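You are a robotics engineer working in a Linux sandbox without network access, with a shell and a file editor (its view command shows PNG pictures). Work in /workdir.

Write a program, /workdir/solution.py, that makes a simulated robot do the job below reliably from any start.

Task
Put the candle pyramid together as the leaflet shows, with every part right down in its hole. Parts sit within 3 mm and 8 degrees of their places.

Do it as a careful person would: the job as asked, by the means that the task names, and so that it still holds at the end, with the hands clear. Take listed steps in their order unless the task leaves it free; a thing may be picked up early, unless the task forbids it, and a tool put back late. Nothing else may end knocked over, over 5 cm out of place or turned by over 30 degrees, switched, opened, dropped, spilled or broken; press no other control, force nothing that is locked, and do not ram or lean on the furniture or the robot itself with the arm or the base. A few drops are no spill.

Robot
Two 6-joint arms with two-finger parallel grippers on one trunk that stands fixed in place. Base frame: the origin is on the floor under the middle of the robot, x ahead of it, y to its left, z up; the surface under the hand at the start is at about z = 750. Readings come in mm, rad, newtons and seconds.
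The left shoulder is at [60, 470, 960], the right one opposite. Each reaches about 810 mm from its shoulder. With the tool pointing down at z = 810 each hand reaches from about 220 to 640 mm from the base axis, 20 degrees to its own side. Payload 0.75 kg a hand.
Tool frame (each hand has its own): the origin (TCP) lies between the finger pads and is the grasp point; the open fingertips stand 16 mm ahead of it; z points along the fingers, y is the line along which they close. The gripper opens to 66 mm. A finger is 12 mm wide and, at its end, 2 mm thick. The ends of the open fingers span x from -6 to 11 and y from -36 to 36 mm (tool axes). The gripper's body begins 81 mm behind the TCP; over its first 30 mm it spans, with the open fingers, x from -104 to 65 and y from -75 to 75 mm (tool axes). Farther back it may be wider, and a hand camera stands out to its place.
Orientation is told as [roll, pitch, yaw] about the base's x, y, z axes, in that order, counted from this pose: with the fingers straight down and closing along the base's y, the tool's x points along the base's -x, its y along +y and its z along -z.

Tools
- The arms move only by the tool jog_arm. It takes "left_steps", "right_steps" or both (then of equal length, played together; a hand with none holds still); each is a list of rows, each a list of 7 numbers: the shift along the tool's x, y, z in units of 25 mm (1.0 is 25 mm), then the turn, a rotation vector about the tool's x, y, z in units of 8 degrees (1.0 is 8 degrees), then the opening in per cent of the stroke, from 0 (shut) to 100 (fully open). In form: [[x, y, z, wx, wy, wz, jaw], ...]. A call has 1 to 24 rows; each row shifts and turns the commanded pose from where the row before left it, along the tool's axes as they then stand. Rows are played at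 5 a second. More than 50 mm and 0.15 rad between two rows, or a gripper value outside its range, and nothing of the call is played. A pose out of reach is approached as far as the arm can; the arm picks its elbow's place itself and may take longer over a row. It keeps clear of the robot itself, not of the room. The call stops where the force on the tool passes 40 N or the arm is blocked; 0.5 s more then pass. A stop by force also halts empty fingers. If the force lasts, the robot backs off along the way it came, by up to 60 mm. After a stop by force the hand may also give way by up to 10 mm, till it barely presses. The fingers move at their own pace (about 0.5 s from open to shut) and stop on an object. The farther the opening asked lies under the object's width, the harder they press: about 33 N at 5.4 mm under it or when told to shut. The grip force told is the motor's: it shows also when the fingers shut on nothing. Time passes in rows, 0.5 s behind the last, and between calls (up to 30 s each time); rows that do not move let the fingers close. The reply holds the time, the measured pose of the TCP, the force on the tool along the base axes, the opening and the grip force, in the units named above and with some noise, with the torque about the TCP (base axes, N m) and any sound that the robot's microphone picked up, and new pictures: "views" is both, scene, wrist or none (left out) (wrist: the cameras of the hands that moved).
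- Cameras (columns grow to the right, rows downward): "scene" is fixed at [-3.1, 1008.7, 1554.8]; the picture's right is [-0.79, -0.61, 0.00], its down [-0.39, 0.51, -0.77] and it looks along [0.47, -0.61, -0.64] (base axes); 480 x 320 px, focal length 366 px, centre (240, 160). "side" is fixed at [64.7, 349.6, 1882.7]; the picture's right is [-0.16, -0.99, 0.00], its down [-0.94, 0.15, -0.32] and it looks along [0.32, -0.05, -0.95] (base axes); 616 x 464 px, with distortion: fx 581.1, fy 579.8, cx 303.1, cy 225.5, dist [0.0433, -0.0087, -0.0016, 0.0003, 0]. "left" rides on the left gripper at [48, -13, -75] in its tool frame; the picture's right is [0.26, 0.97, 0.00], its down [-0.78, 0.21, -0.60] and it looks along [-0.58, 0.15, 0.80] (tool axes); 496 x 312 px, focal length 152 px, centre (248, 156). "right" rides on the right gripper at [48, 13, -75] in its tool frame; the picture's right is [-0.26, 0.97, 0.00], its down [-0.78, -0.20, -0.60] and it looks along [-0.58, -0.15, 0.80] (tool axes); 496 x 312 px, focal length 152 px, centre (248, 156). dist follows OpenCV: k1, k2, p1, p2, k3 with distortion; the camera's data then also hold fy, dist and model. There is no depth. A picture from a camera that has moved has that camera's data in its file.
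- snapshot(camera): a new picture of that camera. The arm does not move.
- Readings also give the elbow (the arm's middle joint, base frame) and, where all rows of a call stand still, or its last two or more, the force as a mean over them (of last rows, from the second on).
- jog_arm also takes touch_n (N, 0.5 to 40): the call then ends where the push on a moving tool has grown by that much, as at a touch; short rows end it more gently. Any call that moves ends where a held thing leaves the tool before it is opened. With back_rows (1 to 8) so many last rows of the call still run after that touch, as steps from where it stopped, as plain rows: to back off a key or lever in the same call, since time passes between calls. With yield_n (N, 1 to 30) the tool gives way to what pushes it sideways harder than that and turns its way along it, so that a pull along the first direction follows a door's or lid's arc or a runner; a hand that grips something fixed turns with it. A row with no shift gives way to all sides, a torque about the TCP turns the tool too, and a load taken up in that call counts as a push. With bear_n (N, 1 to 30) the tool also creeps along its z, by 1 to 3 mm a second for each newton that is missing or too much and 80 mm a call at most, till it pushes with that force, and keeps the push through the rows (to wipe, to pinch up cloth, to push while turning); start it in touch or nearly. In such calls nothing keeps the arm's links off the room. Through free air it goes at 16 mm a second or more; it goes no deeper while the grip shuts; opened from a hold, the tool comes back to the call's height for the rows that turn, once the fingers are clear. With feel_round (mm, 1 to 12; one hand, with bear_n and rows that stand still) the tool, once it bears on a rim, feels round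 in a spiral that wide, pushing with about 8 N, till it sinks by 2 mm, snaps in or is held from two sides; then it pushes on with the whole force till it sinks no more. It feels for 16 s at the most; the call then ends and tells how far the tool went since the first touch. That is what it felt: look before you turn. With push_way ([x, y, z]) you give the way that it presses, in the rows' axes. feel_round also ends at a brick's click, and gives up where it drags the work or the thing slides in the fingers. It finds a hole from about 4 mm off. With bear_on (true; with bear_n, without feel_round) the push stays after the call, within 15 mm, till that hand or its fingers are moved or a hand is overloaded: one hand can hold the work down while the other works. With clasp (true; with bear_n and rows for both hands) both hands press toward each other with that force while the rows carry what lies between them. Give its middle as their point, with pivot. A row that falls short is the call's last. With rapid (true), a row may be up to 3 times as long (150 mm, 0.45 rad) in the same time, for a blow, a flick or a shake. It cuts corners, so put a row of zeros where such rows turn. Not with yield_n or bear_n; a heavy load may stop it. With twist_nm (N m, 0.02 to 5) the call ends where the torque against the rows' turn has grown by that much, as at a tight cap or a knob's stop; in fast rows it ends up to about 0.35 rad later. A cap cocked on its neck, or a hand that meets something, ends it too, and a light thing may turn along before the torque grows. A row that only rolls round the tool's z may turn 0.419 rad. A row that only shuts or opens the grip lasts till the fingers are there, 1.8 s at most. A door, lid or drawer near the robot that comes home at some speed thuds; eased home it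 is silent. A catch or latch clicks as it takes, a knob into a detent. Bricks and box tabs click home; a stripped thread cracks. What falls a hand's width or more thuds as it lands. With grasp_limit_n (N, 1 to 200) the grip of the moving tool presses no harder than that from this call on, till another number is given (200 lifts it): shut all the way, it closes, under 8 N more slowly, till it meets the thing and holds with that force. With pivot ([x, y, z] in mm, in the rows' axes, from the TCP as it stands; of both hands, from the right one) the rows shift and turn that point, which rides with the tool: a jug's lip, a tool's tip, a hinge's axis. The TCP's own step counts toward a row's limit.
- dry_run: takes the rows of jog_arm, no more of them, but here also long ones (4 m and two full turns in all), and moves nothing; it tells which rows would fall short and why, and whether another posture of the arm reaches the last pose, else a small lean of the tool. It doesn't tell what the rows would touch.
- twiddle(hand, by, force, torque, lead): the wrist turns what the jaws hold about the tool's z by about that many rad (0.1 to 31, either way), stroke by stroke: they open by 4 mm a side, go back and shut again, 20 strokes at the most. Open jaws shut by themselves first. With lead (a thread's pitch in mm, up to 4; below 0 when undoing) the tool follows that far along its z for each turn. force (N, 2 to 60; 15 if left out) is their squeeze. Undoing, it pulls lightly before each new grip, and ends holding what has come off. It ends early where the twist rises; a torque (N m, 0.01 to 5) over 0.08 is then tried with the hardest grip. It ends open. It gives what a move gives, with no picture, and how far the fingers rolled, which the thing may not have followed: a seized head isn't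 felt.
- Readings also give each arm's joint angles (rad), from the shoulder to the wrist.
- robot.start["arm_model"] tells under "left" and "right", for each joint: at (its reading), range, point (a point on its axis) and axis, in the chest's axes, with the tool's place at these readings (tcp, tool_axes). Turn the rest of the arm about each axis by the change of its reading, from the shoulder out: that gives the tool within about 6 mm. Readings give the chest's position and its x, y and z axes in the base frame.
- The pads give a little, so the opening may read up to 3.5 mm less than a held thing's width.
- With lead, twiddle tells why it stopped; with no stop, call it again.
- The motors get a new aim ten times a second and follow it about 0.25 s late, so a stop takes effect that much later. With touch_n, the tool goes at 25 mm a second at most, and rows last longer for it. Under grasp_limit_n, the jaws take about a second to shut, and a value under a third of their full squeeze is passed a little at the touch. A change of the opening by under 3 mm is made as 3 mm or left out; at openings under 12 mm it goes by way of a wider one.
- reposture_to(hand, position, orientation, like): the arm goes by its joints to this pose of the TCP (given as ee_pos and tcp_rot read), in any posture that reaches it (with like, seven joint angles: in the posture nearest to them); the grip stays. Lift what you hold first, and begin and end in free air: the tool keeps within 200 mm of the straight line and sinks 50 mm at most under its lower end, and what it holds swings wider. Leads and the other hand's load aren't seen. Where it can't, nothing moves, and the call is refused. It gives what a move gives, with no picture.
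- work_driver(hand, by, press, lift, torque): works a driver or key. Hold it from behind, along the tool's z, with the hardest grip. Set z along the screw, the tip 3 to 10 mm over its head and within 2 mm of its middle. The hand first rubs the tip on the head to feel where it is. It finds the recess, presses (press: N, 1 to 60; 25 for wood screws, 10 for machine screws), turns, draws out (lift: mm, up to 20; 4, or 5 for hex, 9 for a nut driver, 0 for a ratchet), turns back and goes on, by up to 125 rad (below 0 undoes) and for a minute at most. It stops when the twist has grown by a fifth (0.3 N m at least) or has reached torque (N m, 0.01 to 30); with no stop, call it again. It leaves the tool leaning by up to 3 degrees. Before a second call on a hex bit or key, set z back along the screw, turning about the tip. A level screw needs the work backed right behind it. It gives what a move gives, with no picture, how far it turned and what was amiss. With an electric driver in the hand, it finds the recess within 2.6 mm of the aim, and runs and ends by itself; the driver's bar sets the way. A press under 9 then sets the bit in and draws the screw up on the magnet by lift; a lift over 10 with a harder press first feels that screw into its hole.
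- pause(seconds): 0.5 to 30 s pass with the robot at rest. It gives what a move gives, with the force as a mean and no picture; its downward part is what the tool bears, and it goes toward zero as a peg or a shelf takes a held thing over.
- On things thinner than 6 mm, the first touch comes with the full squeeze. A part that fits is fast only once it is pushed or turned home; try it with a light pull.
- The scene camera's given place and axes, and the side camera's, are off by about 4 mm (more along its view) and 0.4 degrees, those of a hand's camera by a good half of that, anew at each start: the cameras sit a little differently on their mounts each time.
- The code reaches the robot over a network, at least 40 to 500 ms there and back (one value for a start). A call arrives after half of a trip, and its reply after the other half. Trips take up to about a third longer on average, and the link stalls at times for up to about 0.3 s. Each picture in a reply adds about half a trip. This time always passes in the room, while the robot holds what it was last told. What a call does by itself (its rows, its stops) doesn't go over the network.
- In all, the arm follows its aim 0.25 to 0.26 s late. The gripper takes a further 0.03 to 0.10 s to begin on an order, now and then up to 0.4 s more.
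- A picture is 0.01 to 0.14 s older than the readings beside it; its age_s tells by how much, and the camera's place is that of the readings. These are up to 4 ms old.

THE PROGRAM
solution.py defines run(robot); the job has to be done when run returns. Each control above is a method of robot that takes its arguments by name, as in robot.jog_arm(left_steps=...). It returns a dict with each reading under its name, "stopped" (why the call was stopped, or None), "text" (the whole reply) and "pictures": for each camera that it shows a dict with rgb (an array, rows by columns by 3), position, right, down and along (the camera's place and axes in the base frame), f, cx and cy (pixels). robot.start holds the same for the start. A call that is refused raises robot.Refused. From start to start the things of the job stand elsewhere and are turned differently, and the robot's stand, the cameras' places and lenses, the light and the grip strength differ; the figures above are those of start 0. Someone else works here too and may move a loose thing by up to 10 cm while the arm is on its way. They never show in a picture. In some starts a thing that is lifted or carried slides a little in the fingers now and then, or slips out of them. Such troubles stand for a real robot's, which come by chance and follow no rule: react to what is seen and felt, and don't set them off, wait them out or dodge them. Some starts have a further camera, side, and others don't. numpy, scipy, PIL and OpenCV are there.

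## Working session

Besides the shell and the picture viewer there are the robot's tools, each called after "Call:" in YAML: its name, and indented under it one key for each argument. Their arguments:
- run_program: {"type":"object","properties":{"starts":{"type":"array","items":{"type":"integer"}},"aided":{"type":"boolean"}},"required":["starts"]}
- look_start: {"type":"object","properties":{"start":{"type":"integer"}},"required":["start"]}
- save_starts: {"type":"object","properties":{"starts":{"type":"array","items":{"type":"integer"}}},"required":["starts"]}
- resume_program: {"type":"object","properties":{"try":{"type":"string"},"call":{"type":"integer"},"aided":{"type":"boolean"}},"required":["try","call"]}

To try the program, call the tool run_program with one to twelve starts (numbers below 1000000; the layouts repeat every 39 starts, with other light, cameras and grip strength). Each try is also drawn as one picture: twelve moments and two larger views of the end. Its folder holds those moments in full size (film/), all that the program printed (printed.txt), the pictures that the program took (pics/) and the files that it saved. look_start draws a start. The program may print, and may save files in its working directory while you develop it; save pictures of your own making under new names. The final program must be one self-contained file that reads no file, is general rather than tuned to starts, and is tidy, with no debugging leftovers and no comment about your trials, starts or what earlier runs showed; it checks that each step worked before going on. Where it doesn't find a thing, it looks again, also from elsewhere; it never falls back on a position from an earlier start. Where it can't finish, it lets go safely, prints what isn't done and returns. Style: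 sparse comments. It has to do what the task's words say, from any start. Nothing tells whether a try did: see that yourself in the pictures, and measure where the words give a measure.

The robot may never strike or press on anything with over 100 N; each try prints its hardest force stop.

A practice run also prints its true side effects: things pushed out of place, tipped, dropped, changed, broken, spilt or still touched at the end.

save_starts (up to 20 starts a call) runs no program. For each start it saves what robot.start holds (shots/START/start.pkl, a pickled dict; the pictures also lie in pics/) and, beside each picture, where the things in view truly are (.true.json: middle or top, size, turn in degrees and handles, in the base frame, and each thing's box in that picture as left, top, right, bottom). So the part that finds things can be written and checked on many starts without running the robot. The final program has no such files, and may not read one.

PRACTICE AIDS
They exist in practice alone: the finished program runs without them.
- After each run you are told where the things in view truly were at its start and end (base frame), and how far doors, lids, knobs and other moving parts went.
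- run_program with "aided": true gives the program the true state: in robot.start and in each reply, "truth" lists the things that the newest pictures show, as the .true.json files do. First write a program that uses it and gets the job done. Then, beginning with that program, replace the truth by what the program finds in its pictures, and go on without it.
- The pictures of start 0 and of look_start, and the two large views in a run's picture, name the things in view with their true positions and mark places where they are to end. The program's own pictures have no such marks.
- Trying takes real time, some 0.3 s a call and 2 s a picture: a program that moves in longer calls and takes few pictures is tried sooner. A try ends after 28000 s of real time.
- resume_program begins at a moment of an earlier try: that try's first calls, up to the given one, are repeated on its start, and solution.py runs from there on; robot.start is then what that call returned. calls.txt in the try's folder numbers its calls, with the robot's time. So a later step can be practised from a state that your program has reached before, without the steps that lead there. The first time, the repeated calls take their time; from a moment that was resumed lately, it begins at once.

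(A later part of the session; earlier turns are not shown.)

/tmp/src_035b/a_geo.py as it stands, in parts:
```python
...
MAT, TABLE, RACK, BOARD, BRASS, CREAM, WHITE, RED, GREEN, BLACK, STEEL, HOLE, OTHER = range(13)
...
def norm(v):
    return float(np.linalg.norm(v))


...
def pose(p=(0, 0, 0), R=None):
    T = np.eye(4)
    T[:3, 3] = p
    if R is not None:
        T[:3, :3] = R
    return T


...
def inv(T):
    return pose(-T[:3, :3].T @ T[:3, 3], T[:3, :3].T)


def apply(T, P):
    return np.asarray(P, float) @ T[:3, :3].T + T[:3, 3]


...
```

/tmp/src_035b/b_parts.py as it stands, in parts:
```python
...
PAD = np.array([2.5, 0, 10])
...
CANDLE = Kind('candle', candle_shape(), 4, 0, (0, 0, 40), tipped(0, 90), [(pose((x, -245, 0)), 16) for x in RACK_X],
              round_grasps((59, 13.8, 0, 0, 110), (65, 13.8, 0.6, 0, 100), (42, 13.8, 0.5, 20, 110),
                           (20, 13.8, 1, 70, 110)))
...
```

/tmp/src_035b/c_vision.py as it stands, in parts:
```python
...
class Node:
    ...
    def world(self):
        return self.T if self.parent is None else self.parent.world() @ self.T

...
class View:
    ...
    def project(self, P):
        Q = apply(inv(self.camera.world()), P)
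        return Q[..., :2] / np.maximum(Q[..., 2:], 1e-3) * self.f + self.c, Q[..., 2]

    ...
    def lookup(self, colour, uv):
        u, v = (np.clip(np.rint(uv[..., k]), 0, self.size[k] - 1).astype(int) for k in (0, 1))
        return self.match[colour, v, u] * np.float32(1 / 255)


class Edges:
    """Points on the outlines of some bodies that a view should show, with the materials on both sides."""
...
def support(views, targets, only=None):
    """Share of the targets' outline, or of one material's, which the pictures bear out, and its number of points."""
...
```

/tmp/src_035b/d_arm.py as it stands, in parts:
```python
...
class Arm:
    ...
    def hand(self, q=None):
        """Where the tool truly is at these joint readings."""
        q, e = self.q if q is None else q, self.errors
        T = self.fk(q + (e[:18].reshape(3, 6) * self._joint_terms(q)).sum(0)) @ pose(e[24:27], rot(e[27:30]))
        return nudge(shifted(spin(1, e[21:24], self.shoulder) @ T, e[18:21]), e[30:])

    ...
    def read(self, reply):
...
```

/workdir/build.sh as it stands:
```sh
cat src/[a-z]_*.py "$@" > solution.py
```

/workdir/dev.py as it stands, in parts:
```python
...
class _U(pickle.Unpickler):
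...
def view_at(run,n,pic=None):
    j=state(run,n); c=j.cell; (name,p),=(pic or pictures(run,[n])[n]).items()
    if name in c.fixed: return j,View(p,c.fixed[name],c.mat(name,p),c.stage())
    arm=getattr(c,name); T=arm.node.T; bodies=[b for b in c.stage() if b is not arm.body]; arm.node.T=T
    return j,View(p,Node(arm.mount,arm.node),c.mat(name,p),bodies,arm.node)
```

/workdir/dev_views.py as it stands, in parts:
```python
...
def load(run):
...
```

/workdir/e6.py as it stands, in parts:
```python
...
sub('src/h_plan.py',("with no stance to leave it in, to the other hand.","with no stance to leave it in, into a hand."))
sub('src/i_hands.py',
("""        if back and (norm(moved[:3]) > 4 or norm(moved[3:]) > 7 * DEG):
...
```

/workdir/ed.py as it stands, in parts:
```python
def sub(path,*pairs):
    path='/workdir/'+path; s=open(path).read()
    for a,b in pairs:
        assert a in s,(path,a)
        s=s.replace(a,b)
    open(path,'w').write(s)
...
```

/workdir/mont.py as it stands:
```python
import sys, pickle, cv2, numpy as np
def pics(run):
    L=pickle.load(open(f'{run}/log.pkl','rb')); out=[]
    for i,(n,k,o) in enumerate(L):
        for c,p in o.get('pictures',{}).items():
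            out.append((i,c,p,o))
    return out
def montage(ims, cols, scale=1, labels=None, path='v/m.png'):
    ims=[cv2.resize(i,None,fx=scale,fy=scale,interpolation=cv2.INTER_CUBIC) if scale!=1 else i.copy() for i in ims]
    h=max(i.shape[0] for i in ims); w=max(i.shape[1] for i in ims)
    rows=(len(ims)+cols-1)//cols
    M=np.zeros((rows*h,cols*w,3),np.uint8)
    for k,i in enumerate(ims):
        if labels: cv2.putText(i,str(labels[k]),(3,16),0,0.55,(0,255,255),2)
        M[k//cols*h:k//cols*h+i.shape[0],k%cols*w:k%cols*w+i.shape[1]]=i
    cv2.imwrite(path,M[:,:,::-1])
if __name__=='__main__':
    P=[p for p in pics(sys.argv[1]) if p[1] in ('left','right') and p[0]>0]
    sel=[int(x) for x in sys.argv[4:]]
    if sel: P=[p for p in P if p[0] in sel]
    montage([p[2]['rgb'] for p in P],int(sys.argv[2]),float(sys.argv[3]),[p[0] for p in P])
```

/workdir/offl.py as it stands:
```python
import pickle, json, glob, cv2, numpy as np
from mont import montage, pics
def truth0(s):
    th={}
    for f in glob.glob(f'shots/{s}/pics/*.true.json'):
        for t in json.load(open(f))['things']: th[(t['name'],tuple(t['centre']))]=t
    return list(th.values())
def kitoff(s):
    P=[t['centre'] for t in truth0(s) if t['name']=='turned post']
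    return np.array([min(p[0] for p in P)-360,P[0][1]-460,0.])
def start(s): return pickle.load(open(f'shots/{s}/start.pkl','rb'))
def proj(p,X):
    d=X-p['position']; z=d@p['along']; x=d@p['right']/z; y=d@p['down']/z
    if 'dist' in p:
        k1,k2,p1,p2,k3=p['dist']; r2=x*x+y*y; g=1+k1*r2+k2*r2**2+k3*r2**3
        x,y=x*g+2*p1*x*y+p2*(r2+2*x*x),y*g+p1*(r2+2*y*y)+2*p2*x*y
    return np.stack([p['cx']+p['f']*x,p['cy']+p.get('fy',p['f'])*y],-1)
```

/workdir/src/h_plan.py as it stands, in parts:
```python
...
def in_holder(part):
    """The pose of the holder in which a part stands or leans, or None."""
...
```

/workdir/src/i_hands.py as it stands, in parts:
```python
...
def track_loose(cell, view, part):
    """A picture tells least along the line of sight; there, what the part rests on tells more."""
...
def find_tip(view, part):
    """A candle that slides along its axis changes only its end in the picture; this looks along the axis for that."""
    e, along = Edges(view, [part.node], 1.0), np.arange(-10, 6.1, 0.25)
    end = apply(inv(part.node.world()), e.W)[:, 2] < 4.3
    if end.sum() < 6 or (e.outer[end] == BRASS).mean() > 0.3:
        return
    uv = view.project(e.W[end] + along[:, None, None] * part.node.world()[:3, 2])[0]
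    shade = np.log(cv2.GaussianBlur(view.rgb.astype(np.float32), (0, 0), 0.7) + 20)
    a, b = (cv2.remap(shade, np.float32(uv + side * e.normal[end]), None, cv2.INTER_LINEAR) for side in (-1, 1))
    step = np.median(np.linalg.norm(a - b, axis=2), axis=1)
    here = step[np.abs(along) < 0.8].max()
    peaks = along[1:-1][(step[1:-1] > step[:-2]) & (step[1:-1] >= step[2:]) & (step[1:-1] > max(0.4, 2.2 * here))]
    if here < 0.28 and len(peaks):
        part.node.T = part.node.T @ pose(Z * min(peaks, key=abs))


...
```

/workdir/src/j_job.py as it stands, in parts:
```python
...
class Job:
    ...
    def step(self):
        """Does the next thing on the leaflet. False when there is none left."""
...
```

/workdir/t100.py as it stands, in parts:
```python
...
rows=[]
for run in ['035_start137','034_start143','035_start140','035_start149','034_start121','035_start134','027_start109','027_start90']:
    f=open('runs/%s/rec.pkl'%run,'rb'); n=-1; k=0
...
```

View /workdir/v/m.png

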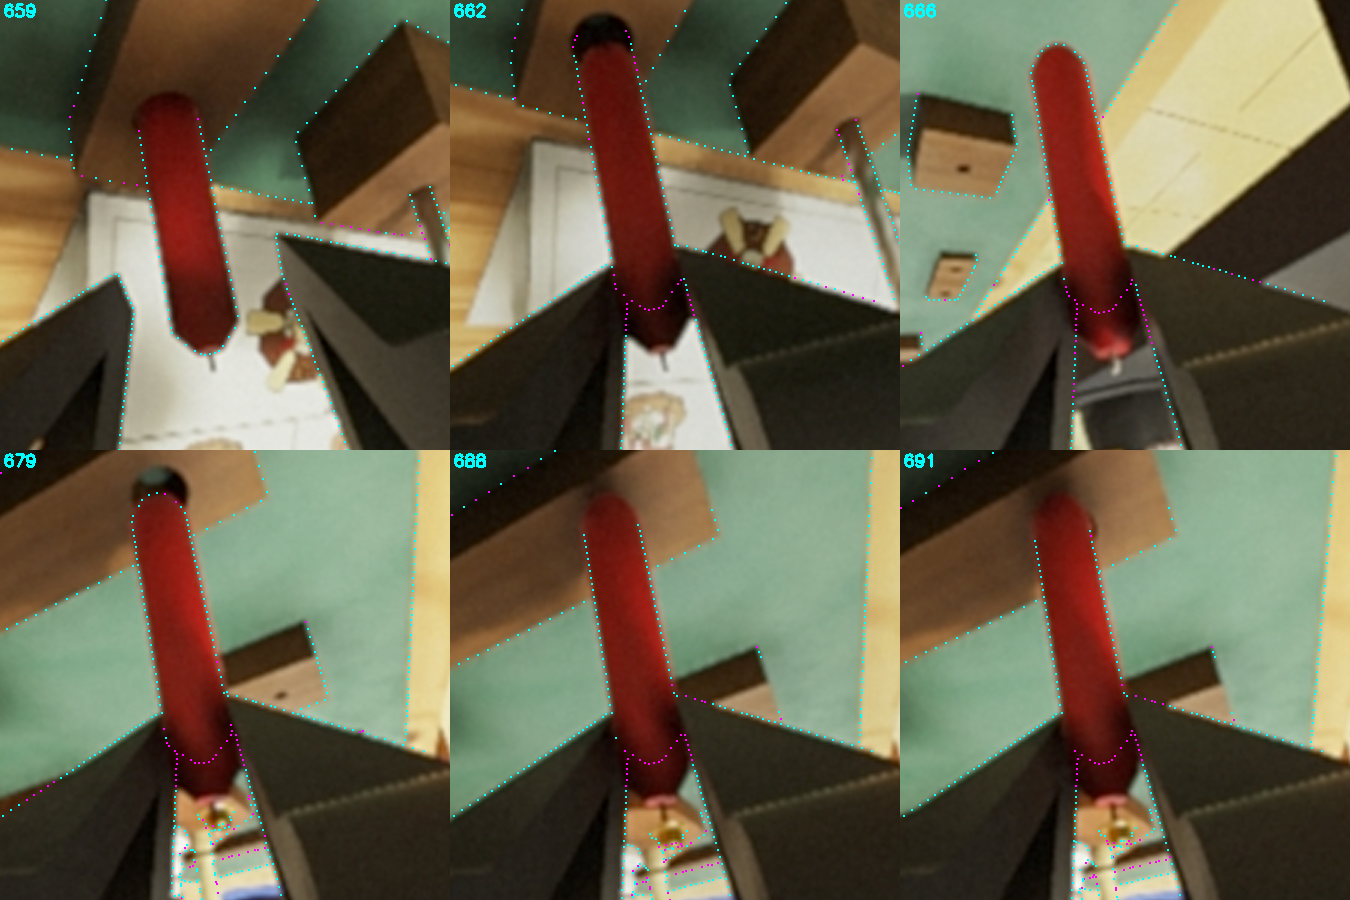

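```bash
cd /workdir && grep -l "find_tip" t*.py; cat > t113.py <<'E'
exec(open('dev.py').read())
import re,io
for d in sorted(glob.glob('runs/03[45]_*/trace.txt')):
    run=d[5:-10]; kind=None; calls=[]
    for l in open(d):
        w=l.split()
        if len(w)>3 and w[1:3]==['==','take']: kind=w[3]
        if kind=='candle' and len(w)>1 and w[1] in('taken','o'): calls.append(int(w[0]))
    if not calls: continue
    f=open('runs/%s/states.pkl'%run,'rb'); prev=None; jumps=[]
    while 1:
        try: n,st,b=pickle.load(f)
        except EOFError: break
        if min(calls)-5<=n<=max(calls) and not st:
            j=_U(io.BytesIO(b)).load(); p=next((p for p in j.cell.parts if p.arm and p.kind is CANDLE),None)
            z=None if p is None else apply(inv(p.node.T),PAD)[2]
            if z is not None and (prev is None and min(abs(z-h) for h in (59,65,42,20))>2.5 or prev is not None and abs(z-prev)>2): jumps.append((n,prev and round(prev,1),round(z,1)))
            prev=z
    if jumps: print(run,[(n,float(a or 0),float(b)) for n,a,b in jumps])
E
timeout 560 python t113.py
```

```text
t91.py
034_start128 [(625, 65.7, 68.1)]
034_start143 [(656, 0.0, 61.7)]
035_start137 [(662, 0.0, 68.0)]
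035_start145 [(555, 0.0, 61.6)]
```

```bash
cd /workdir && cat t91.py; python - <<'E'
from ed import *
sub('src/i_hands.py',("""    here = step[np.abs(along) < 0.8].max()
""","""    here = step[np.abs(along) < 0.8].max()
    step *= view.lookup(RED, uv - 2 * e.normal[end]).mean(1) > 0.2
"""))
E
cat > t114.py <<'E'
exec(open('dev.py').read())
for run,n in eval(sys.argv[1]):
    j,v=view_at(run,n); c=j.cell; p=next(p for p in c.parts if p.arm)
    for d in eval(sys.argv[2]):
        T=p.node.T; p.node.T=T@pose(Z*d); S=p.node.T; s0=support([v],[p.node])[0]
        e, along = Edges(v, [p.node], 1.0), np.arange(-10, 6.1, 1); end = apply(inv(p.node.world()), e.W)[:, 2] < 4.3
        uv = v.project(e.W[end] + along[:, None, None] * p.node.world()[:3, 2])[0]
        find_tip(v,p); print(run,n,d,'->',(inv(S)@p.node.T)[2,3].round(1),round(s0,2),round(support([v],[p.node])[0],2),v.lookup(RED, uv - 2 * e.normal[end]).mean(1).round(1)); p.node.T=T
E
python t114.py "[('035_start137',662)]" "(9,)"; python t114.py "[('034_start128',625),('034_start143',656),('035_start145',555)]" "(0,3,6)"
```

```text
exec(open('dev.py').read())
import io
for run in sys.argv[1:]:
    S={}; g=open('runs/%s/states.pkl'%run,'rb')
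    while 1:
        try: n,st,bb=pickle.load(g)
        except EOFError: break
        if not st: S[n]=bb
    f=open('runs/%s/rec.pkl'%run,'rb'); n=-1; tot=0; hits=[]; t0=time.time()
    while 1:
        try: name,k,o=pickle.load(f)
        except EOFError: break
        n+=1
        if name!='snapshot' or n not in S or k['camera'] not in('left','right'): continue
        j=_U(io.BytesIO(S[n])).load(); c=j.cell; arm=getattr(c,k['camera']); p=c.held(arm)
        if not p or p.kind.folds or arm.node is None: continue
        T=arm.node.T; bodies=[b for b in c.stage() if b is not arm.body]; arm.node.T=T
        pic=dec(o)['pictures'][arm.side]; v=View(pic,Node(arm.mount,arm.node),c.mat(arm.side,pic),bodies,arm.node)
        if p.kind is not CANDLE or clearance(c,p,p.node.world())<=5: continue
        T0=p.node.T; find_tip(v,p); tot+=1; d=(inv(T0)@p.node.T)[2,3]
        if abs(d)>.01: track_held(c,v,p); hits.append('%d:%+.1f>%+.1f'%(n,d,(inv(T0)@p.node.T)[2,3]))
    print(run,tot,'%.0fs'%(time.time()-t0),' '.join(hits),flush=True)
035_start137 662 9 -> 0.0 0.63 0.63 [0.  0.  0.  0.1 0.1 0.2 0.3 0.4 0.6 0.7 0.8 0.9 0.9 0.9 0.9 0.9 0.9]
034_start128 625 0 -> 0.0 0.84 0.84 [0.1 0.1 0.1 0.1 0.1 0.1 0.1 0.1 0.1 0.2 0.7 0.7 0.6 0.7 0.7 0.7 0.7]
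034_start128 625 3 -> 0.0 0.68 0.68 [0.1 0.1 0.1 0.1 0.1 0.1 0.2 0.7 0.7 0.6 0.7 0.7 0.7 0.7 0.7 0.7 0.7]
034_start128 625 6 -> -5.8 0.71 0.83 [0.1 0.1 0.1 0.3 0.7 0.7 0.6 0.7 0.7 0.7 0.7 0.7 0.7 0.7 0.7 0.7 0.6]
034_start143 656 0 -> 0.0 0.91 0.91 [0.  0.  0.  0.  0.  0.  0.1 0.4 0.7 1.  1.  1.  1.  1.  1.  1.  1. ]
034_start143 656 3 -> 0.0 0.66 0.66 [0.  0.  0.  0.1 0.4 0.7 1.  1.  1.  1.  1.  1.  1.  1.  1.  1.  1. ]
034_start143 656 6 -> -6.0 0.61 0.91 [0.1 0.4 0.7 1.  1.  1.  1.  1.  1.  1.  1.  1.  1.  1.  1.  1.  1. ]
035_start145 555 0 -> 0.0 0.79 0.79 [0.  0.  0.  0.  0.  0.1 0.2 0.2 0.4 0.4 0.5 0.5 0.5 0.5 0.6 0.6 0.6]
035_start145 555 3 -> -4.8 0.74 0.79 [0.  0.  0.1 0.2 0.2 0.4 0.4 0.5 0.6 0.5 0.5 0.6 0.6 0.6 0.7 0.7 0.7]
035_start145 555 6 -> -7.8 0.69 0.79 [0.2 0.3 0.4 0.4 0.5 0.6 0.5 0.5 0.6 0.6 0.6 0.7 0.7 0.7 0.7 0.8 0.7]
```

```bash
cd /workdir && sh build.sh dev_trace.py dev_log.py && python -c "exec(open('solution.py').read())" && cat t59.py | head -30 && python t59.py 2>&1 | tail -12; awk 'length>120' src/*.py
```

```text
import os,sys,pickle,numpy as np
sys.path.insert(0,'/workdir')
exec(open('dev.py').read())
R=rec('runs/025_start22')[:32]
class Fk:
    class Refused(Exception): pass
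    def __init__(s): s.start=dec(R[0][2]); s.k=0
    def __getattr__(s,name):
        def f(**k):
            s.k+=1
            while s.k<len(R) and R[s.k][0]!=name: s.k+=1
            if s.k>=len(R): raise Done()
            return dec(R[s.k][2])
        return f
import runpy
os.makedirs('runs/000_t',exist_ok=True); os.chdir('runs/000_t'); os.system('rm -f *')
try: runpy.run_path('/workdir/solution.py')['run'](Fk())
except Done: pass
os.chdir('/workdir'); print(open('runs/000_t/trace.txt').read()[:600]); os.system('ls -l runs/000_t')
j=state('000_t',29); print(len(j.cell.parts), j.cell.kit.T[:3,3])
total 6252
-rw-r--r-- 1 agent agent 6040728 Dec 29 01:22 rec.pkl
-rw-r--r-- 1 agent agent  355869 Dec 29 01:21 states.pkl
-rw-r--r-- 1 agent agent     124 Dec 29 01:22 trace.txt
29 == survey 19 seated 0
29 == take snow disc l [-170,-136,0] tilt 1 g [0,40] 0 tool 1 c 0.3 t 49 wall 27 29 base [0.1,0.1]

19 [524.53 288.36 762.  ]
```

```bash
cd /workdir && python - <<'E'
exec(open('dev.py').read())
for run,n in (('035_start140',912),('035_start136',469),('035_start137',641),('035_start149',573),('035_start134',166)):
    try: j,v=view_at(run,n)
    except Exception as e: print(run,n,repr(e)); continue
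    c=j.cell; at=v.hand.T[:3,3]; p=min((p for p in c.parts if not p.seat),key=lambda p:norm(apply(p.world(),p.kind.key)-at))
    a=p.node.T[:3,3]; track_loose(c,v,p); print(p.kind.name,a,p.node.T[:3,3],in_holder(p) is not None)
E
```

```text
vane [-247.09 -366.      2.04] [-246.94 -366.11    1.92] False
candle [ -83.88 -248.91    0.74] [ -84.88 -245.46    0.76] True
candle [  75.14 -244.92    0.05] [  74.64 -245.24    0.07] True
hub shaft [  63.21 -175.16   -0.55] [  65.58 -175.     -0.77] True
fir [-216.61  197.5     0.02] [-216.56  197.54    0.04] False
```

Call:
run_program:
  starts: [174,176,180,182,193,194,159,171,187,170,185,168]
  aided: true

```text
start 174: the program ran to its end; ended at 1664 s after 1178 calls; force stops 0; side effects: none; picture: runs/038_start174/film.png
truly, at the start (base frame, mm): snow disc middle [355.0, 105.0, 787.0], turned -90.0 degrees; wooden fir middle [306.0, 198.0, 794.0], turned 130.0 degrees; wooden snowman middle [335.0, 350.0, 793.0], turned -152.0 degrees; turned post middle [360.0, 410.0, 838.0], turned -90.0 degrees; pyramid candle middle [360.0, -5.0, 797.0], turned -90.0 degrees; turned post middle [440.0, 410.0, 838.0], turned -90.0 degrees; pyramid candle middle [440.0, -5.0, 797.0], turned -90.0 degrees; turned post middle [520.0, 410.0, 838.0], turned -90.0 degrees; pyramid candle middle [520.0, -5.0, 797.0], turned -90.0 degrees; turned post middle [600.0, 410.0, 838.0], turned -90.0 degrees; pyramid candle middle [600.0, -5.0, 797.0], turned -90.0 degrees; cross frame middle [599.0, 541.0, 767.0], turned -152.0 degrees; hub shaft middle [589.0, 63.0, 848.0], turned -90.0 degrees; wooden vane middle [318.0, 588.0, 764.0], turned 35.0 degrees; wooden vane middle [430.0, 544.0, 777.0], turned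 90.0 degrees; wooden vane middle [312.0, -158.0, 764.0], turned 39.0 degrees
truly, at the end (base frame, mm): snow disc middle [500.0, 250.0, 793.0], turned -70.0 degrees; wooden fir middle [512.0, 218.0, 821.0], turned 155.0 degrees; wooden snowman middle [489.0, 282.0, 820.0], turned 74.0 degrees; turned post middle [454.0, 299.0, 838.0], turned -103.0 degrees; pyramid candle middle [583.0, 246.0, 819.0], turned -81.0 degrees; turned post middle [546.0, 200.0, 838.0], turned -111.0 degrees; pyramid candle middle [497.0, 167.0, 819.0], turned 18.0 degrees; turned post middle [550.0, 296.0, 838.0], turned -102.0 degrees; pyramid candle middle [503.0, 332.0, 819.0], turned -132.0 degrees; turned post middle [451.0, 203.0, 838.0], turned -110.0 degrees; pyramid candle middle [417.0, 252.0, 819.0], turned -102.0 degrees; cross frame middle [501.0, 250.0, 897.0], turned 178.0 degrees; hub shaft middle [501.0, 250.0, 887.0], turned -86.0 degrees; wooden vane middle [436.0, 281.0, 946.0], turned 154.0 degrees; wooden vane middle [506.0, 179.0, 946.0], turned -86.0 degrees; wooden vane middle [495.0, 321.0, 946.0], turned 94.0 degrees
the pyramid is complete

start 176: the program ran to its end; ended at 2078 s after 1253 calls; force stops 0; side effects: none; picture: runs/038_start176/film.png
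truly, at the start (base frame, mm): snow disc middle [452.0, 71.0, 786.0], turned -87.0 degrees; wooden fir middle [321.0, 395.0, 794.0], turned 96.0 degrees; wooden snowman middle [349.0, 46.0, 793.0], turned 137.0 degrees; turned post middle [360.0, 410.0, 838.0], turned -90.0 degrees; pyramid candle middle [360.0, -5.0, 797.0], turned -90.0 degrees; turned post middle [440.0, 410.0, 838.0], turned -90.0 degrees; pyramid candle middle [440.0, -5.0, 797.0], turned -90.0 degrees; turned post middle [520.0, 410.0, 838.0], turned -90.0 degrees; pyramid candle middle [520.0, -5.0, 797.0], turned -90.0 degrees; turned post middle [600.0, 410.0, 838.0], turned -90.0 degrees; pyramid candle middle [600.0, -5.0, 797.0], turned -90.0 degrees; cross frame middle [580.0, 590.0, 767.0], turned -2.0 degrees; hub shaft middle [589.0, 64.0, 848.0], turned -90.0 degrees; wooden vane middle [340.0, 544.0, 777.0], turned 90.0 degrees; wooden vane middle [430.0, 545.0, 777.0], turned 90.0 degrees; wooden vane middle [340.0, -125.0, 777.0], turned -90.0 degrees
truly, at the end (base frame, mm): snow disc middle [500.0, 239.0, 793.0], turned -76.0 degrees; wooden fir middle [509.0, 206.0, 821.0], turned 23.0 degrees; wooden snowman middle [492.0, 272.0, 820.0], turned 175.0 degrees; turned post middle [453.0, 287.0, 838.0], turned -94.0 degrees; pyramid candle middle [583.0, 236.0, 819.0], turned -80.0 degrees; turned post middle [547.0, 189.0, 838.0], turned -105.0 degrees; pyramid candle middle [498.0, 155.0, 819.0], turned 9.0 degrees; turned post middle [549.0, 285.0, 838.0], turned -104.0 degrees; pyramid candle middle [501.0, 321.0, 819.0], turned -130.0 degrees; turned post middle [451.0, 191.0, 838.0], turned -97.0 degrees; pyramid candle middle [417.0, 239.0, 819.0], turned -99.0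 degrees; cross frame middle [500.0, 238.0, 897.0], turned -1.0 degrees; hub shaft middle [500.0, 239.0, 887.0], turned -87.0 degrees; wooden vane middle [436.0, 271.0, 946.0], turned 153.0 degrees; wooden vane middle [564.0, 207.0, 946.0], turned -27.0 degrees; wooden vane middle [504.0, 167.0, 946.0], turned -87.0 degrees
trouble: the vane is not where it was
the pyramid is complete

start 180: the program ran to its end; ended at 2659 s after 1479 calls; force stops 0; side effects: none; picture: runs/038_start180/film.png
truly, at the start (base frame, mm): snow disc middle [355.0, 146.0, 785.0], turned 179.0 degrees; wooden fir middle [483.0, 510.0, 794.0], turned -9.0 degrees; wooden snowman middle [307.0, 261.0, 793.0], turned 38.0 degrees; turned post middle [360.0, 410.0, 838.0], turned -90.0 degrees; pyramid candle middle [360.0, -5.0, 797.0], turned -90.0 degrees; turned post middle [440.0, 410.0, 838.0], turned -90.0 degrees; pyramid candle middle [440.0, -5.0, 797.0], turned -90.0 degrees; turned post middle [520.0, 410.0, 838.0], turned -90.0 degrees; pyramid candle middle [520.0, -5.0, 797.0], turned -90.0 degrees; turned post middle [600.0, 410.0, 838.0], turned -90.0 degrees; pyramid candle middle [600.0, -5.0, 797.0], turned -90.0 degrees; cross frame middle [620.0, 602.0, 767.0], turned -8.0 degrees; hub shaft middle [496.0, 74.0, 795.0], turned 38.0 degrees; wooden vane middle [340.0, 544.0, 777.0], turned 90.0 degrees; wooden vane middle [430.0, 544.0, 777.0], turned 90.0 degrees; wooden vane middle [323.0, -154.0, 764.0], turned -6.0 degrees
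truly, at the end (base frame, mm): snow disc middle [508.0, 243.0, 793.0], turned 178.0 degrees; wooden snowman middle [474.0, 244.0, 820.0], turned 51.0 degrees; turned post middle [557.0, 290.0, 838.0], turned -100.0 degrees; pyramid candle middle [591.0, 241.0, 819.0], turned -78.0 degrees; turned post middle [555.0, 194.0, 838.0], turned -110.0 degrees; pyramid candle middle [506.0, 160.0, 819.0], turned 9.0 degrees; turned post middle [459.0, 196.0, 838.0], turned -110.0 degrees; pyramid candle middle [510.0, 326.0, 819.0], turned -91.0 degrees; turned post middle [461.0, 292.0, 838.0], turned -99.0 degrees; pyramid candle middle [425.0, 245.0, 819.0], turned -11.0 degrees; cross frame middle [508.0, 243.0, 897.0], turned -91.0 degrees; hub shaft middle [508.0, 243.0, 887.0], turned 41.0 degrees; wooden vane middle [441.0, 266.0, 946.0], turned 161.0 degrees; wooden vane middle [576.0, 219.0, 946.0], turned -19.0 degrees; wooden vane middle [495.0, 313.0, 946.0], turned 101.0 degrees; wooden vane middle [521.0, 172.0, 946.0], turned -79.0 degrees
trouble: the cross frame is not where it was
trouble: the vane is not where it was
trouble: the vane hangs badly in the hand
the pyramid is complete

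start 182: the program ran to its end; ended at 1884 s after 1262 calls; force stops 0; side effects: none; picture: runs/038_start182/film.png
truly, at the start (base frame, mm): snow disc middle [336.0, 82.0, 787.0], turned 23.0 degrees; wooden fir middle [315.0, 356.0, 794.0], turned 3.0 degrees; wooden snowman middle [312.0, 207.0, 793.0], turned 46.0 degrees; turned post middle [360.0, 410.0, 838.0], turned -90.0 degrees; pyramid candle middle [360.0, -5.0, 797.0], turned -90.0 degrees; turned post middle [440.0, 410.0, 838.0], turned -90.0 degrees; pyramid candle middle [416.0, -54.0, 769.0], turned -87.0 degrees; turned post middle [520.0, 410.0, 838.0], turned -90.0 degrees; pyramid candle middle [522.0, -8.0, 798.0], turned -91.0 degrees; turned post middle [600.0, 410.0, 838.0], turned -90.0 degrees; pyramid candle middle [600.0, -5.0, 797.0], turned -90.0 degrees; cross frame middle [541.0, 607.0, 767.0], turned -164.0 degrees; hub shaft middle [508.0, 2.0, 784.0], turned -26.0 degrees; wooden vane middle [340.0, 544.0, 777.0], turned 90.0 degrees; wooden vane middle [430.0, 545.0, 777.0], turned 90.0 degrees; wooden vane middle [340.0, -125.0, 777.0], turned -90.0 degrees
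truly, at the end (base frame, mm): snow disc middle [526.0, 240.0, 793.0], turned 38.0 degrees; wooden fir middle [552.0, 261.0, 821.0], turned -113.0 degrees; wooden snowman middle [499.0, 219.0, 820.0], turned 61.0 degrees; turned post middle [573.0, 191.0, 838.0], turned -111.0 degrees; pyramid candle middle [608.0, 239.0, 819.0], turned -79.0 degrees; turned post middle [573.0, 287.0, 838.0], turned -100.0 degrees; pyramid candle middle [442.0, 240.0, 819.0], turned 175.0 degrees; turned post middle [477.0, 192.0, 838.0], turned -94.0 degrees; pyramid candle middle [525.0, 157.0, 819.0], turned -11.0 degrees; turned post middle [478.0, 288.0, 838.0], turned -96.0 degrees; pyramid candle middle [525.0, 323.0, 819.0], turned -170.0 degrees; cross frame middle [526.0, 239.0, 897.0], turned 180.0 degrees; hub shaft middle [525.0, 239.0, 887.0], turned 151.0 degrees; wooden vane middle [463.0, 274.0, 946.0], turned 151.0 degrees; wooden vane middle [588.0, 204.0, 946.0], turned -29.0 degrees; wooden vane middle [587.0, 276.0, 946.0], turned 31.0 degrees
trouble: the vane is not right down
the pyramid is complete

start 193: the program ran to its end; ended at 961 s after 590 calls; force stops 0; side effects: py post1 on the floor; picture: runs/038_start193/film.png
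truly, at the start (base frame, mm): snow disc middle [355.0, 105.0, 787.0], turned -90.0 degrees; wooden fir middle [378.0, 254.0, 794.0], turned -52.0 degrees; wooden snowman middle [456.0, 51.0, 793.0], turned 110.0 degrees; turned post middle [360.0, 410.0, 838.0], turned -90.0 degrees; pyramid candle middle [360.0, -5.0, 797.0], turned -90.0 degrees; turned post middle [440.0, 410.0, 838.0], turned -90.0 degrees; pyramid candle middle [440.0, -5.0, 797.0], turned -90.0 degrees; turned post middle [520.0, 410.0, 838.0], turned -90.0 degrees; pyramid candle middle [520.0, -5.0, 797.0], turned -90.0 degrees; turned post middle [600.0, 410.0, 838.0], turned -90.0 degrees; pyramid candle middle [600.0, -5.0, 797.0], turned -90.0 degrees; cross frame middle [556.0, 536.0, 767.0], turned 76.0 degrees; hub shaft middle [589.0, 63.0, 848.0], turned -90.0 degrees; wooden vane middle [340.0, 544.0, 777.0], turned 90.0 degrees; wooden vane middle [430.0, 544.0, 777.0], turned 90.0 degrees; wooden vane middle [340.0, -125.0, 777.0], turned -90.0 degrees
truly, at the end (base frame, mm): snow disc middle [528.0, 242.0, 793.0], turned -70.0 degrees; wooden fir middle [539.0, 210.0, 821.0], turned -41.0 degrees; wooden snowman middle [516.0, 274.0, 820.0], turned 128.0 degrees; turned post middle [575.0, 291.0, 838.0], turned -27.0 degrees; pyramid candle middle [360.0, -5.0, 797.0], turned -90.0 degrees; pyramid candle middle [440.0, -5.0, 797.0], turned -90.0 degrees; turned post middle [480.0, 194.0, 838.0], turned -109.0 degrees; pyramid candle middle [520.0, -5.0, 797.0], turned -90.0 degrees; turned post middle [479.0, 290.0, 838.0], turned -99.0 degrees; pyramid candle middle [600.0, -5.0, 797.0], turned -90.0 degrees; cross frame middle [556.0, 536.0, 767.0], turned 76.0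 degrees; hub shaft middle [589.0, 63.0, 848.0], turned -90.0 degrees; wooden vane middle [340.0, 544.0, 777.0], turned 90.0 degrees; wooden vane middle [430.0, 544.0, 777.0], turned 90.0 degrees; wooden vane middle [340.0, -125.0, 777.0], turned -90.0 degrees; wooden vane middle [425.0, -125.0, 777.0], turned -90.0 degrees
trouble: the post is not where it was
trouble: a post is missing
trouble: a post is missing
trouble: a post is missing
trouble: a post is missing
trouble: a post is missing
trouble: a post is missing
not done: 1 x post, 1 x cross frame, 4 x candle, 1 x hub shaft, 6 x vane

start 194: the program ran to its end; ended at 2202 s after 1527 calls; force stops 0; side effects: none; picture: runs/038_start194/film.png
truly, at the start (base frame, mm): snow disc middle [355.0, 105.0, 787.0], turned -90.0 degrees; wooden fir middle [305.0, 420.0, 794.0], turned -28.0 degrees; wooden snowman middle [442.0, 94.0, 793.0], turned -45.0 degrees; turned post middle [360.0, 410.0, 838.0], turned -90.0 degrees; pyramid candle middle [360.0, -5.0, 797.0], turned -90.0 degrees; turned post middle [440.0, 410.0, 838.0], turned -90.0 degrees; pyramid candle middle [440.0, -5.0, 797.0], turned -90.0 degrees; turned post middle [520.0, 410.0, 838.0], turned -90.0 degrees; pyramid candle middle [520.0, -5.0, 797.0], turned -90.0 degrees; turned post middle [600.0, 410.0, 838.0], turned -90.0 degrees; pyramid candle middle [600.0, -5.0, 797.0], turned -90.0 degrees; cross frame middle [590.0, 538.0, 767.0], turned -132.0 degrees; hub shaft middle [589.0, 64.0, 848.0], turned -90.0 degrees; wooden vane middle [340.0, 544.0, 777.0], turned 90.0 degrees; wooden vane middle [430.0, 545.0, 777.0], turned 90.0 degrees; wooden vane middle [301.0, -86.0, 767.0], turned -59.0 degrees
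truly, at the end (base frame, mm): snow disc middle [525.0, 240.0, 793.0], turned -66.0 degrees; wooden fir middle [538.0, 209.0, 821.0], turned -96.0 degrees; wooden snowman middle [511.0, 271.0, 820.0], turned -17.0 degrees; turned post middle [573.0, 192.0, 838.0], turned -111.0 degrees; pyramid candle middle [608.0, 240.0, 819.0], turned -79.0 degrees; turned post middle [573.0, 288.0, 838.0], turned -101.0 degrees; pyramid candle middle [525.0, 157.0, 819.0], turned 20.0 degrees; pyramid candle middle [525.0, 323.0, 819.0], turned -130.0 degrees; turned post middle [477.0, 288.0, 838.0], turned -109.0 degrees; pyramid candle middle [442.0, 240.0, 819.0], turned -100.0 degrees; cross frame middle [524.0, 240.0, 897.0], turned -180.0 degrees; hub shaft middle [525.0, 240.0, 887.0], turned -82.0 degrees; wooden vane middle [581.0, 284.0, 946.0], turned 38.0 degrees; wooden vane middle [458.0, 267.0, 946.0], turned 158.0 degrees; wooden vane middle [591.0, 214.0, 946.0], turned -22.0 degrees; wooden vane middle [535.0, 170.0, 946.0], turned -82.0 degrees
trouble: the vane is not where it was
trouble: the vane is not where it was
trouble: the hands have no place to meet
trouble: the vane is not where it was
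trouble: the vane is not where it was
trouble: a vane is missing
trouble: a vane is missing
not done: 1 x vane

start 159: the program ran to its end; ended at 1817 s after 1157 calls; force stops 0; side effects: none; picture: runs/038_start159/film.png
truly, at the start (base frame, mm): snow disc middle [335.0, 148.0, 785.0], turned -97.0 degrees; wooden fir middle [485.0, 453.0, 794.0], turned -172.0 degrees; wooden snowman middle [452.0, 372.0, 793.0], turned 171.0 degrees; turned post middle [360.0, 410.0, 838.0], turned -90.0 degrees; pyramid candle middle [360.0, -5.0, 797.0], turned -90.0 degrees; turned post middle [440.0, 410.0, 838.0], turned -90.0 degrees; pyramid candle middle [436.0, -7.0, 798.0], turned -95.0 degrees; turned post middle [520.0, 410.0, 838.0], turned -90.0 degrees; pyramid candle middle [523.0, -8.0, 798.0], turned -84.0 degrees; turned post middle [600.0, 410.0, 838.0], turned -90.0 degrees; pyramid candle middle [600.0, -5.0, 797.0], turned -90.0 degrees; cross frame middle [635.0, 534.0, 767.0], turned -48.0 degrees; hub shaft middle [483.0, -111.0, 829.0], turned 86.0 degrees; wooden vane middle [340.0, 544.0, 777.0], turned 90.0 degrees; wooden vane middle [430.0, 545.0, 777.0], turned 90.0 degrees; wooden vane middle [340.0, -125.0, 777.0], turned -90.0 degrees
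truly, at the end (base frame, mm): snow disc middle [506.0, 249.0, 793.0], turned -98.0 degrees; wooden fir middle [501.0, 216.0, 821.0], turned -114.0 degrees; wooden snowman middle [511.0, 283.0, 820.0], turned 82.0 degrees; turned post middle [456.0, 296.0, 838.0], turned -98.0 degrees; pyramid candle middle [590.0, 252.0, 819.0], turned -78.0 degrees; turned post middle [556.0, 203.0, 838.0], turned -107.0 degrees; pyramid candle middle [509.0, 167.0, 819.0], turned 48.0 degrees; turned post middle [553.0, 299.0, 838.0], turned -96.0 degrees; pyramid candle middle [504.0, 333.0, 819.0], turned -152.0 degrees; turned post middle [460.0, 200.0, 838.0], turned -106.0 degrees; pyramid candle middle [424.0, 247.0, 819.0], turned -8.0 degrees; cross frame middle [506.0, 250.0, 897.0], turned -88.0 degrees; hub shaft middle [507.0, 249.0, 887.0], turned -161.0 degrees; wooden vane middle [574.0, 273.0, 946.0], turned 19.0 degrees; wooden vane middle [453.0, 296.0, 946.0], turned 139.0 degrees; wooden vane middle [560.0, 202.0, 946.0], turned -41.0 degrees
the pyramid is complete

start 171: the program ran to its end; ended at 1887 s after 1193 calls; force stops 0; side effects: none; picture: runs/038_start171/film.png
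truly, at the start (base frame, mm): snow disc middle [300.0, 129.0, 783.0], turned -91.0 degrees; wooden fir middle [306.0, 47.0, 794.0], turned 130.0 degrees; wooden snowman middle [337.0, 237.0, 793.0], turned 66.0 degrees; turned post middle [360.0, 460.0, 838.0], turned -90.0 degrees; pyramid candle middle [360.0, 45.0, 797.0], turned -90.0 degrees; turned post middle [440.0, 460.0, 838.0], turned -90.0 degrees; pyramid candle middle [440.0, 45.0, 797.0], turned -90.0 degrees; turned post middle [520.0, 460.0, 838.0], turned -90.0 degrees; pyramid candle middle [517.0, 42.0, 798.0], turned -96.0 degrees; turned post middle [600.0, 460.0, 838.0], turned -90.0 degrees; pyramid candle middle [600.0, 45.0, 797.0], turned -90.0 degrees; cross frame middle [611.0, 576.0, 767.0], turned 40.0 degrees; hub shaft middle [518.0, 127.0, 829.0], turned -58.0 degrees; wooden vane middle [332.0, 403.0, 764.0], turned -9.0 degrees; wooden vane middle [430.0, 594.0, 777.0], turned 90.0 degrees; wooden vane middle [340.0, -75.0, 777.0], turned -90.0 degrees
truly, at the end (base frame, mm): snow disc middle [524.0, 290.0, 793.0], turned 63.0 degrees; wooden fir middle [539.0, 320.0, 821.0], turned -154.0 degrees; turned post middle [476.0, 338.0, 838.0], turned -111.0 degrees; pyramid candle middle [607.0, 290.0, 819.0], turned 20.0 degrees; turned post middle [476.0, 242.0, 838.0], turned -121.0 degrees; pyramid candle middle [524.0, 208.0, 819.0], turned 30.0 degrees; turned post middle [572.0, 339.0, 838.0], turned -101.0 degrees; pyramid candle middle [524.0, 373.0, 819.0], turned -113.0 degrees; turned post middle [572.0, 242.0, 838.0], turned -110.0 degrees; pyramid candle middle [441.0, 291.0, 819.0], turned -32.0 degrees; cross frame middle [524.0, 290.0, 897.0], turned 0.0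 degrees; hub shaft middle [524.0, 290.0, 887.0], turned 79.0 degrees; wooden vane middle [511.0, 220.0, 946.0], turned -101.0 degrees; wooden vane middle [470.0, 337.0, 946.0], turned 139.0 degrees; wooden vane middle [578.0, 243.0, 946.0], turned -41.0 degrees; wooden vane middle [591.0, 314.0, 946.0], turned 19.0 degrees
trouble: the hub shaft is not where it was
the pyramid is complete

start 187: the program ran to its end; ended at 1938 s after 1220 calls; force stops 0; side effects: none; picture: runs/038_start187/film.png
truly, at the start (base frame, mm): snow disc middle [315.0, 129.0, 784.0], turned -103.0 degrees; wooden fir middle [390.0, 259.0, 774.0], turned -86.0 degrees; wooden snowman middle [477.0, 103.0, 793.0], turned -57.0 degrees; turned post middle [360.0, 410.0, 838.0], turned -90.0 degrees; pyramid candle middle [360.0, -5.0, 797.0], turned -90.0 degrees; turned post middle [440.0, 410.0, 838.0], turned -90.0 degrees; pyramid candle middle [441.0, -5.0, 797.0], turned -90.0 degrees; turned post middle [520.0, 410.0, 838.0], turned -90.0 degrees; pyramid candle middle [522.0, -8.0, 798.0], turned -89.0 degrees; turned post middle [600.0, 410.0, 838.0], turned -90.0 degrees; pyramid candle middle [600.0, -5.0, 797.0], turned -90.0 degrees; cross frame middle [587.0, 605.0, 767.0], turned 61.0 degrees; hub shaft middle [486.0, -40.0, 828.0], turned -36.0 degrees; wooden vane middle [340.0, 544.0, 777.0], turned 90.0 degrees; wooden vane middle [430.0, 545.0, 777.0], turned 90.0 degrees; wooden vane middle [340.0, -125.0, 777.0], turned -90.0 degrees
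truly, at the end (base frame, mm): snow disc middle [499.0, 249.0, 793.0], turned -112.0 degrees; wooden fir middle [486.0, 217.0, 821.0], turned -87.0 degrees; wooden snowman middle [511.0, 280.0, 820.0], turned -36.0 degrees; turned post middle [454.0, 299.0, 838.0], turned -107.0 degrees; pyramid candle middle [581.0, 244.0, 819.0], turned -83.0 degrees; turned post middle [544.0, 198.0, 838.0], turned -56.0 degrees; pyramid candle middle [494.0, 166.0, 819.0], turned 16.0 degrees; turned post middle [549.0, 293.0, 838.0], turned -159.0 degrees; pyramid candle middle [503.0, 331.0, 819.0], turned -152.0 degrees; turned post middle [448.0, 204.0, 838.0], turned -98.0 degrees; pyramid candle middle [416.0, 254.0, 819.0], turned 26.0 degrees; cross frame middle [498.0, 249.0, 897.0], turned -3.0 degrees; hub shaft middle [498.0, 249.0, 887.0], turned 17.0 degrees; wooden vane middle [446.0, 298.0, 946.0], turned 137.0 degrees; wooden vane middle [550.0, 200.0, 946.0], turned -43.0 degrees; wooden vane middle [566.0, 270.0, 946.0], turned 17.0 degrees
trouble: the hub shaft is not where it was
trouble: the post is not right down
the pyramid is complete

start 170: the program ran to its end; ended at 2239 s after 1302 calls; force stops 0; side effects: none; picture: runs/038_start170/film.png
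truly, at the start (base frame, mm): snow disc middle [298.0, 121.0, 783.0], turned -47.0 degrees; wooden fir middle [389.0, 242.0, 774.0], turned 99.0 degrees; wooden snowman middle [340.0, 453.0, 793.0], turned 120.0 degrees; turned post middle [360.0, 410.0, 838.0], turned -90.0 degrees; pyramid candle middle [360.0, -5.0, 797.0], turned -90.0 degrees; turned post middle [440.0, 410.0, 838.0], turned -90.0 degrees; pyramid candle middle [440.0, -5.0, 797.0], turned -90.0 degrees; turned post middle [520.0, 410.0, 838.0], turned -90.0 degrees; pyramid candle middle [520.0, -5.0, 797.0], turned -90.0 degrees; turned post middle [600.0, 410.0, 838.0], turned -90.0 degrees; pyramid candle middle [600.0, -5.0, 797.0], turned -90.0 degrees; cross frame middle [608.0, 563.0, 767.0], turned 45.0 degrees; hub shaft middle [564.0, 79.0, 795.0], turned -72.0 degrees; wooden vane middle [313.0, 544.0, 764.0], turned 40.0 degrees; wooden vane middle [430.0, 544.0, 777.0], turned 90.0 degrees; wooden vane middle [311.0, -153.0, 764.0], turned -52.0 degrees
truly, at the end (base frame, mm): snow disc middle [524.0, 240.0, 793.0], turned 83.0 degrees; wooden fir middle [520.0, 207.0, 821.0], turned 89.0 degrees; wooden snowman middle [528.0, 274.0, 820.0], turned 163.0 degrees; turned post middle [476.0, 288.0, 838.0], turned -106.0 degrees; pyramid candle middle [607.0, 240.0, 819.0], turned -79.0 degrees; turned post middle [572.0, 192.0, 838.0], turned -115.0 degrees; pyramid candle middle [524.0, 157.0, 819.0], turned 20.0 degrees; turned post middle [573.0, 288.0, 838.0], turned -107.0 degrees; pyramid candle middle [524.0, 323.0, 819.0], turned -130.0 degrees; turned post middle [476.0, 192.0, 838.0], turned -100.0 degrees; pyramid candle middle [441.0, 240.0, 819.0], turned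 -100.0 degrees; cross frame middle [524.0, 240.0, 897.0], turned 0.0 degrees; hub shaft middle [524.0, 241.0, 887.0], turned 58.0 degrees; wooden vane middle [452.0, 243.0, 946.0], turned 178.0 degrees; wooden vane middle [595.0, 238.0, 946.0], turned -2.0 degrees; wooden vane middle [557.0, 177.0, 946.0], turned -62.0 degrees
trouble: the grip on the vane is wrong
the pyramid is complete

start 185: the program ran to its end; ended at 1090 s after 704 calls; force stops 0; side effects: none; picture: runs/038_start185/film.png
truly, at the start (base frame, mm): snow disc middle [296.0, 101.0, 783.0], turned -64.0 degrees; wooden fir middle [387.0, 250.0, 774.0], turned -93.0 degrees; wooden snowman middle [300.0, -10.0, 793.0], turned 76.0 degrees; turned post middle [360.0, 410.0, 838.0], turned -90.0 degrees; pyramid candle middle [360.0, -5.0, 797.0], turned -90.0 degrees; turned post middle [440.0, 410.0, 838.0], turned -90.0 degrees; pyramid candle middle [440.0, -5.0, 797.0], turned -90.0 degrees; turned post middle [520.0, 410.0, 838.0], turned -90.0 degrees; pyramid candle middle [520.0, -5.0, 797.0], turned -90.0 degrees; turned post middle [600.0, 410.0, 838.0], turned -90.0 degrees; pyramid candle middle [600.0, -5.0, 797.0], turned -90.0 degrees; cross frame middle [574.0, 532.0, 767.0], turned 10.0 degrees; hub shaft middle [484.0, 64.0, 789.0], turned -92.0 degrees; wooden vane middle [340.0, 544.0, 777.0], turned 90.0 degrees; wooden vane middle [430.0, 545.0, 777.0], turned 90.0 degrees; wooden vane middle [340.0, -125.0, 777.0], turned -90.0 degrees
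truly, at the end (base frame, mm): snow disc middle [522.0, 232.0, 793.0], turned 83.0 degrees; wooden fir middle [561.0, 230.0, 808.0], turned -67.0 degrees; wooden snowman middle [527.0, 266.0, 820.0], turned 112.0 degrees; turned post middle [560.0, 141.0, 790.0], turned 150.0 degrees; pyramid candle middle [360.0, -5.0, 797.0], turned -90.0 degrees; turned post middle [637.0, 182.0, 770.0], turned 169.0 degrees; pyramid candle middle [440.0, -5.0, 797.0], turned -90.0 degrees; turned post middle [563.0, 161.0, 805.0], turned -108.0 degrees; pyramid candle middle [520.0, -5.0, 797.0], turned -90.0 degrees; turned post middle [478.0, 284.0, 838.0], turned -104.0 degrees; pyramid candle middle [600.0, -5.0, 797.0], turned -90.0 degrees; cross frame middle [574.0, 532.0, 767.0], turned 10.0 degrees; hub shaft middle [591.0, 65.0, 848.0], turned 61.0 degrees; wooden vane middle [340.0, 545.0, 777.0], turned 90.0 degrees; wooden vane middle [430.0, 545.0, 777.0], turned 90.0 degrees; wooden vane middle [340.0, -124.0, 777.0], turned -90.0 degrees
trouble: the fir is not where it was
trouble: a fir is missing
trouble: a fir is missing
trouble: a fir is missing
trouble: a fir is missing
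trouble: a fir is missing
trouble: the fir is not where it was
not done: 1 x fir, 3 x post, 1 x cross frame, 4 x candle, 1 x hub shaft, 6 x vane

start 168: the program ran to its end; ended at 2061 s after 1276 calls; force stops 0; side effects: none; picture: runs/038_start168/film.png
truly, at the start (base frame, mm): snow disc middle [355.0, 155.0, 787.0], turned -90.0 degrees; wooden fir middle [299.0, 371.0, 794.0], turned -112.0 degrees; wooden snowman middle [298.0, 262.0, 793.0], turned -55.0 degrees; turned post middle [360.0, 460.0, 838.0], turned -90.0 degrees; pyramid candle middle [360.0, 45.0, 797.0], turned -90.0 degrees; turned post middle [440.0, 460.0, 838.0], turned -90.0 degrees; pyramid candle middle [440.0, 45.0, 797.0], turned -90.0 degrees; turned post middle [520.0, 460.0, 838.0], turned -90.0 degrees; pyramid candle middle [520.0, 45.0, 797.0], turned -90.0 degrees; turned post middle [600.0, 460.0, 838.0], turned -90.0 degrees; pyramid candle middle [600.0, 45.0, 797.0], turned -90.0 degrees; cross frame middle [575.0, 577.0, 767.0], turned -136.0 degrees; hub shaft middle [548.0, 119.0, 795.0], turned -128.0 degrees; wooden vane middle [284.0, 632.0, 763.0], turned 70.0 degrees; wooden vane middle [430.0, 594.0, 777.0], turned 90.0 degrees; wooden vane middle [340.0, -75.0, 777.0], turned -90.0 degrees
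truly, at the end (base frame, mm): snow disc middle [508.0, 274.0, 793.0], turned -61.0 degrees; wooden fir middle [525.0, 244.0, 821.0], turned 113.0 degrees; wooden snowman middle [492.0, 303.0, 820.0], turned -39.0 degrees; turned post middle [460.0, 322.0, 838.0], turned -109.0 degrees; pyramid candle middle [509.0, 191.0, 819.0], turned 61.0 degrees; turned post middle [460.0, 225.0, 838.0], turned -121.0 degrees; turned post middle [557.0, 322.0, 838.0], turned -102.0 degrees; pyramid candle middle [509.0, 357.0, 819.0], turned -140.0 degrees; turned post middle [557.0, 226.0, 838.0], turned -108.0 degrees; pyramid candle middle [426.0, 274.0, 819.0], turned -40.0 degrees; cross frame middle [508.0, 274.0, 897.0], turned 180.0 degrees; hub shaft middle [508.0, 274.0, 887.0], turned 122.0 degrees; wooden vane middle [541.0, 338.0, 946.0], turned 62.0 degrees; wooden vane middle [580.0, 277.0, 946.0], turned 2.0 degrees; wooden vane middle [475.0, 211.0, 946.0], turned -118.0 degrees; wooden vane middle [470.0, 334.0, 946.0], turned 122.0 degrees
trouble: the snowman is not where it was
the pyramid is complete
```

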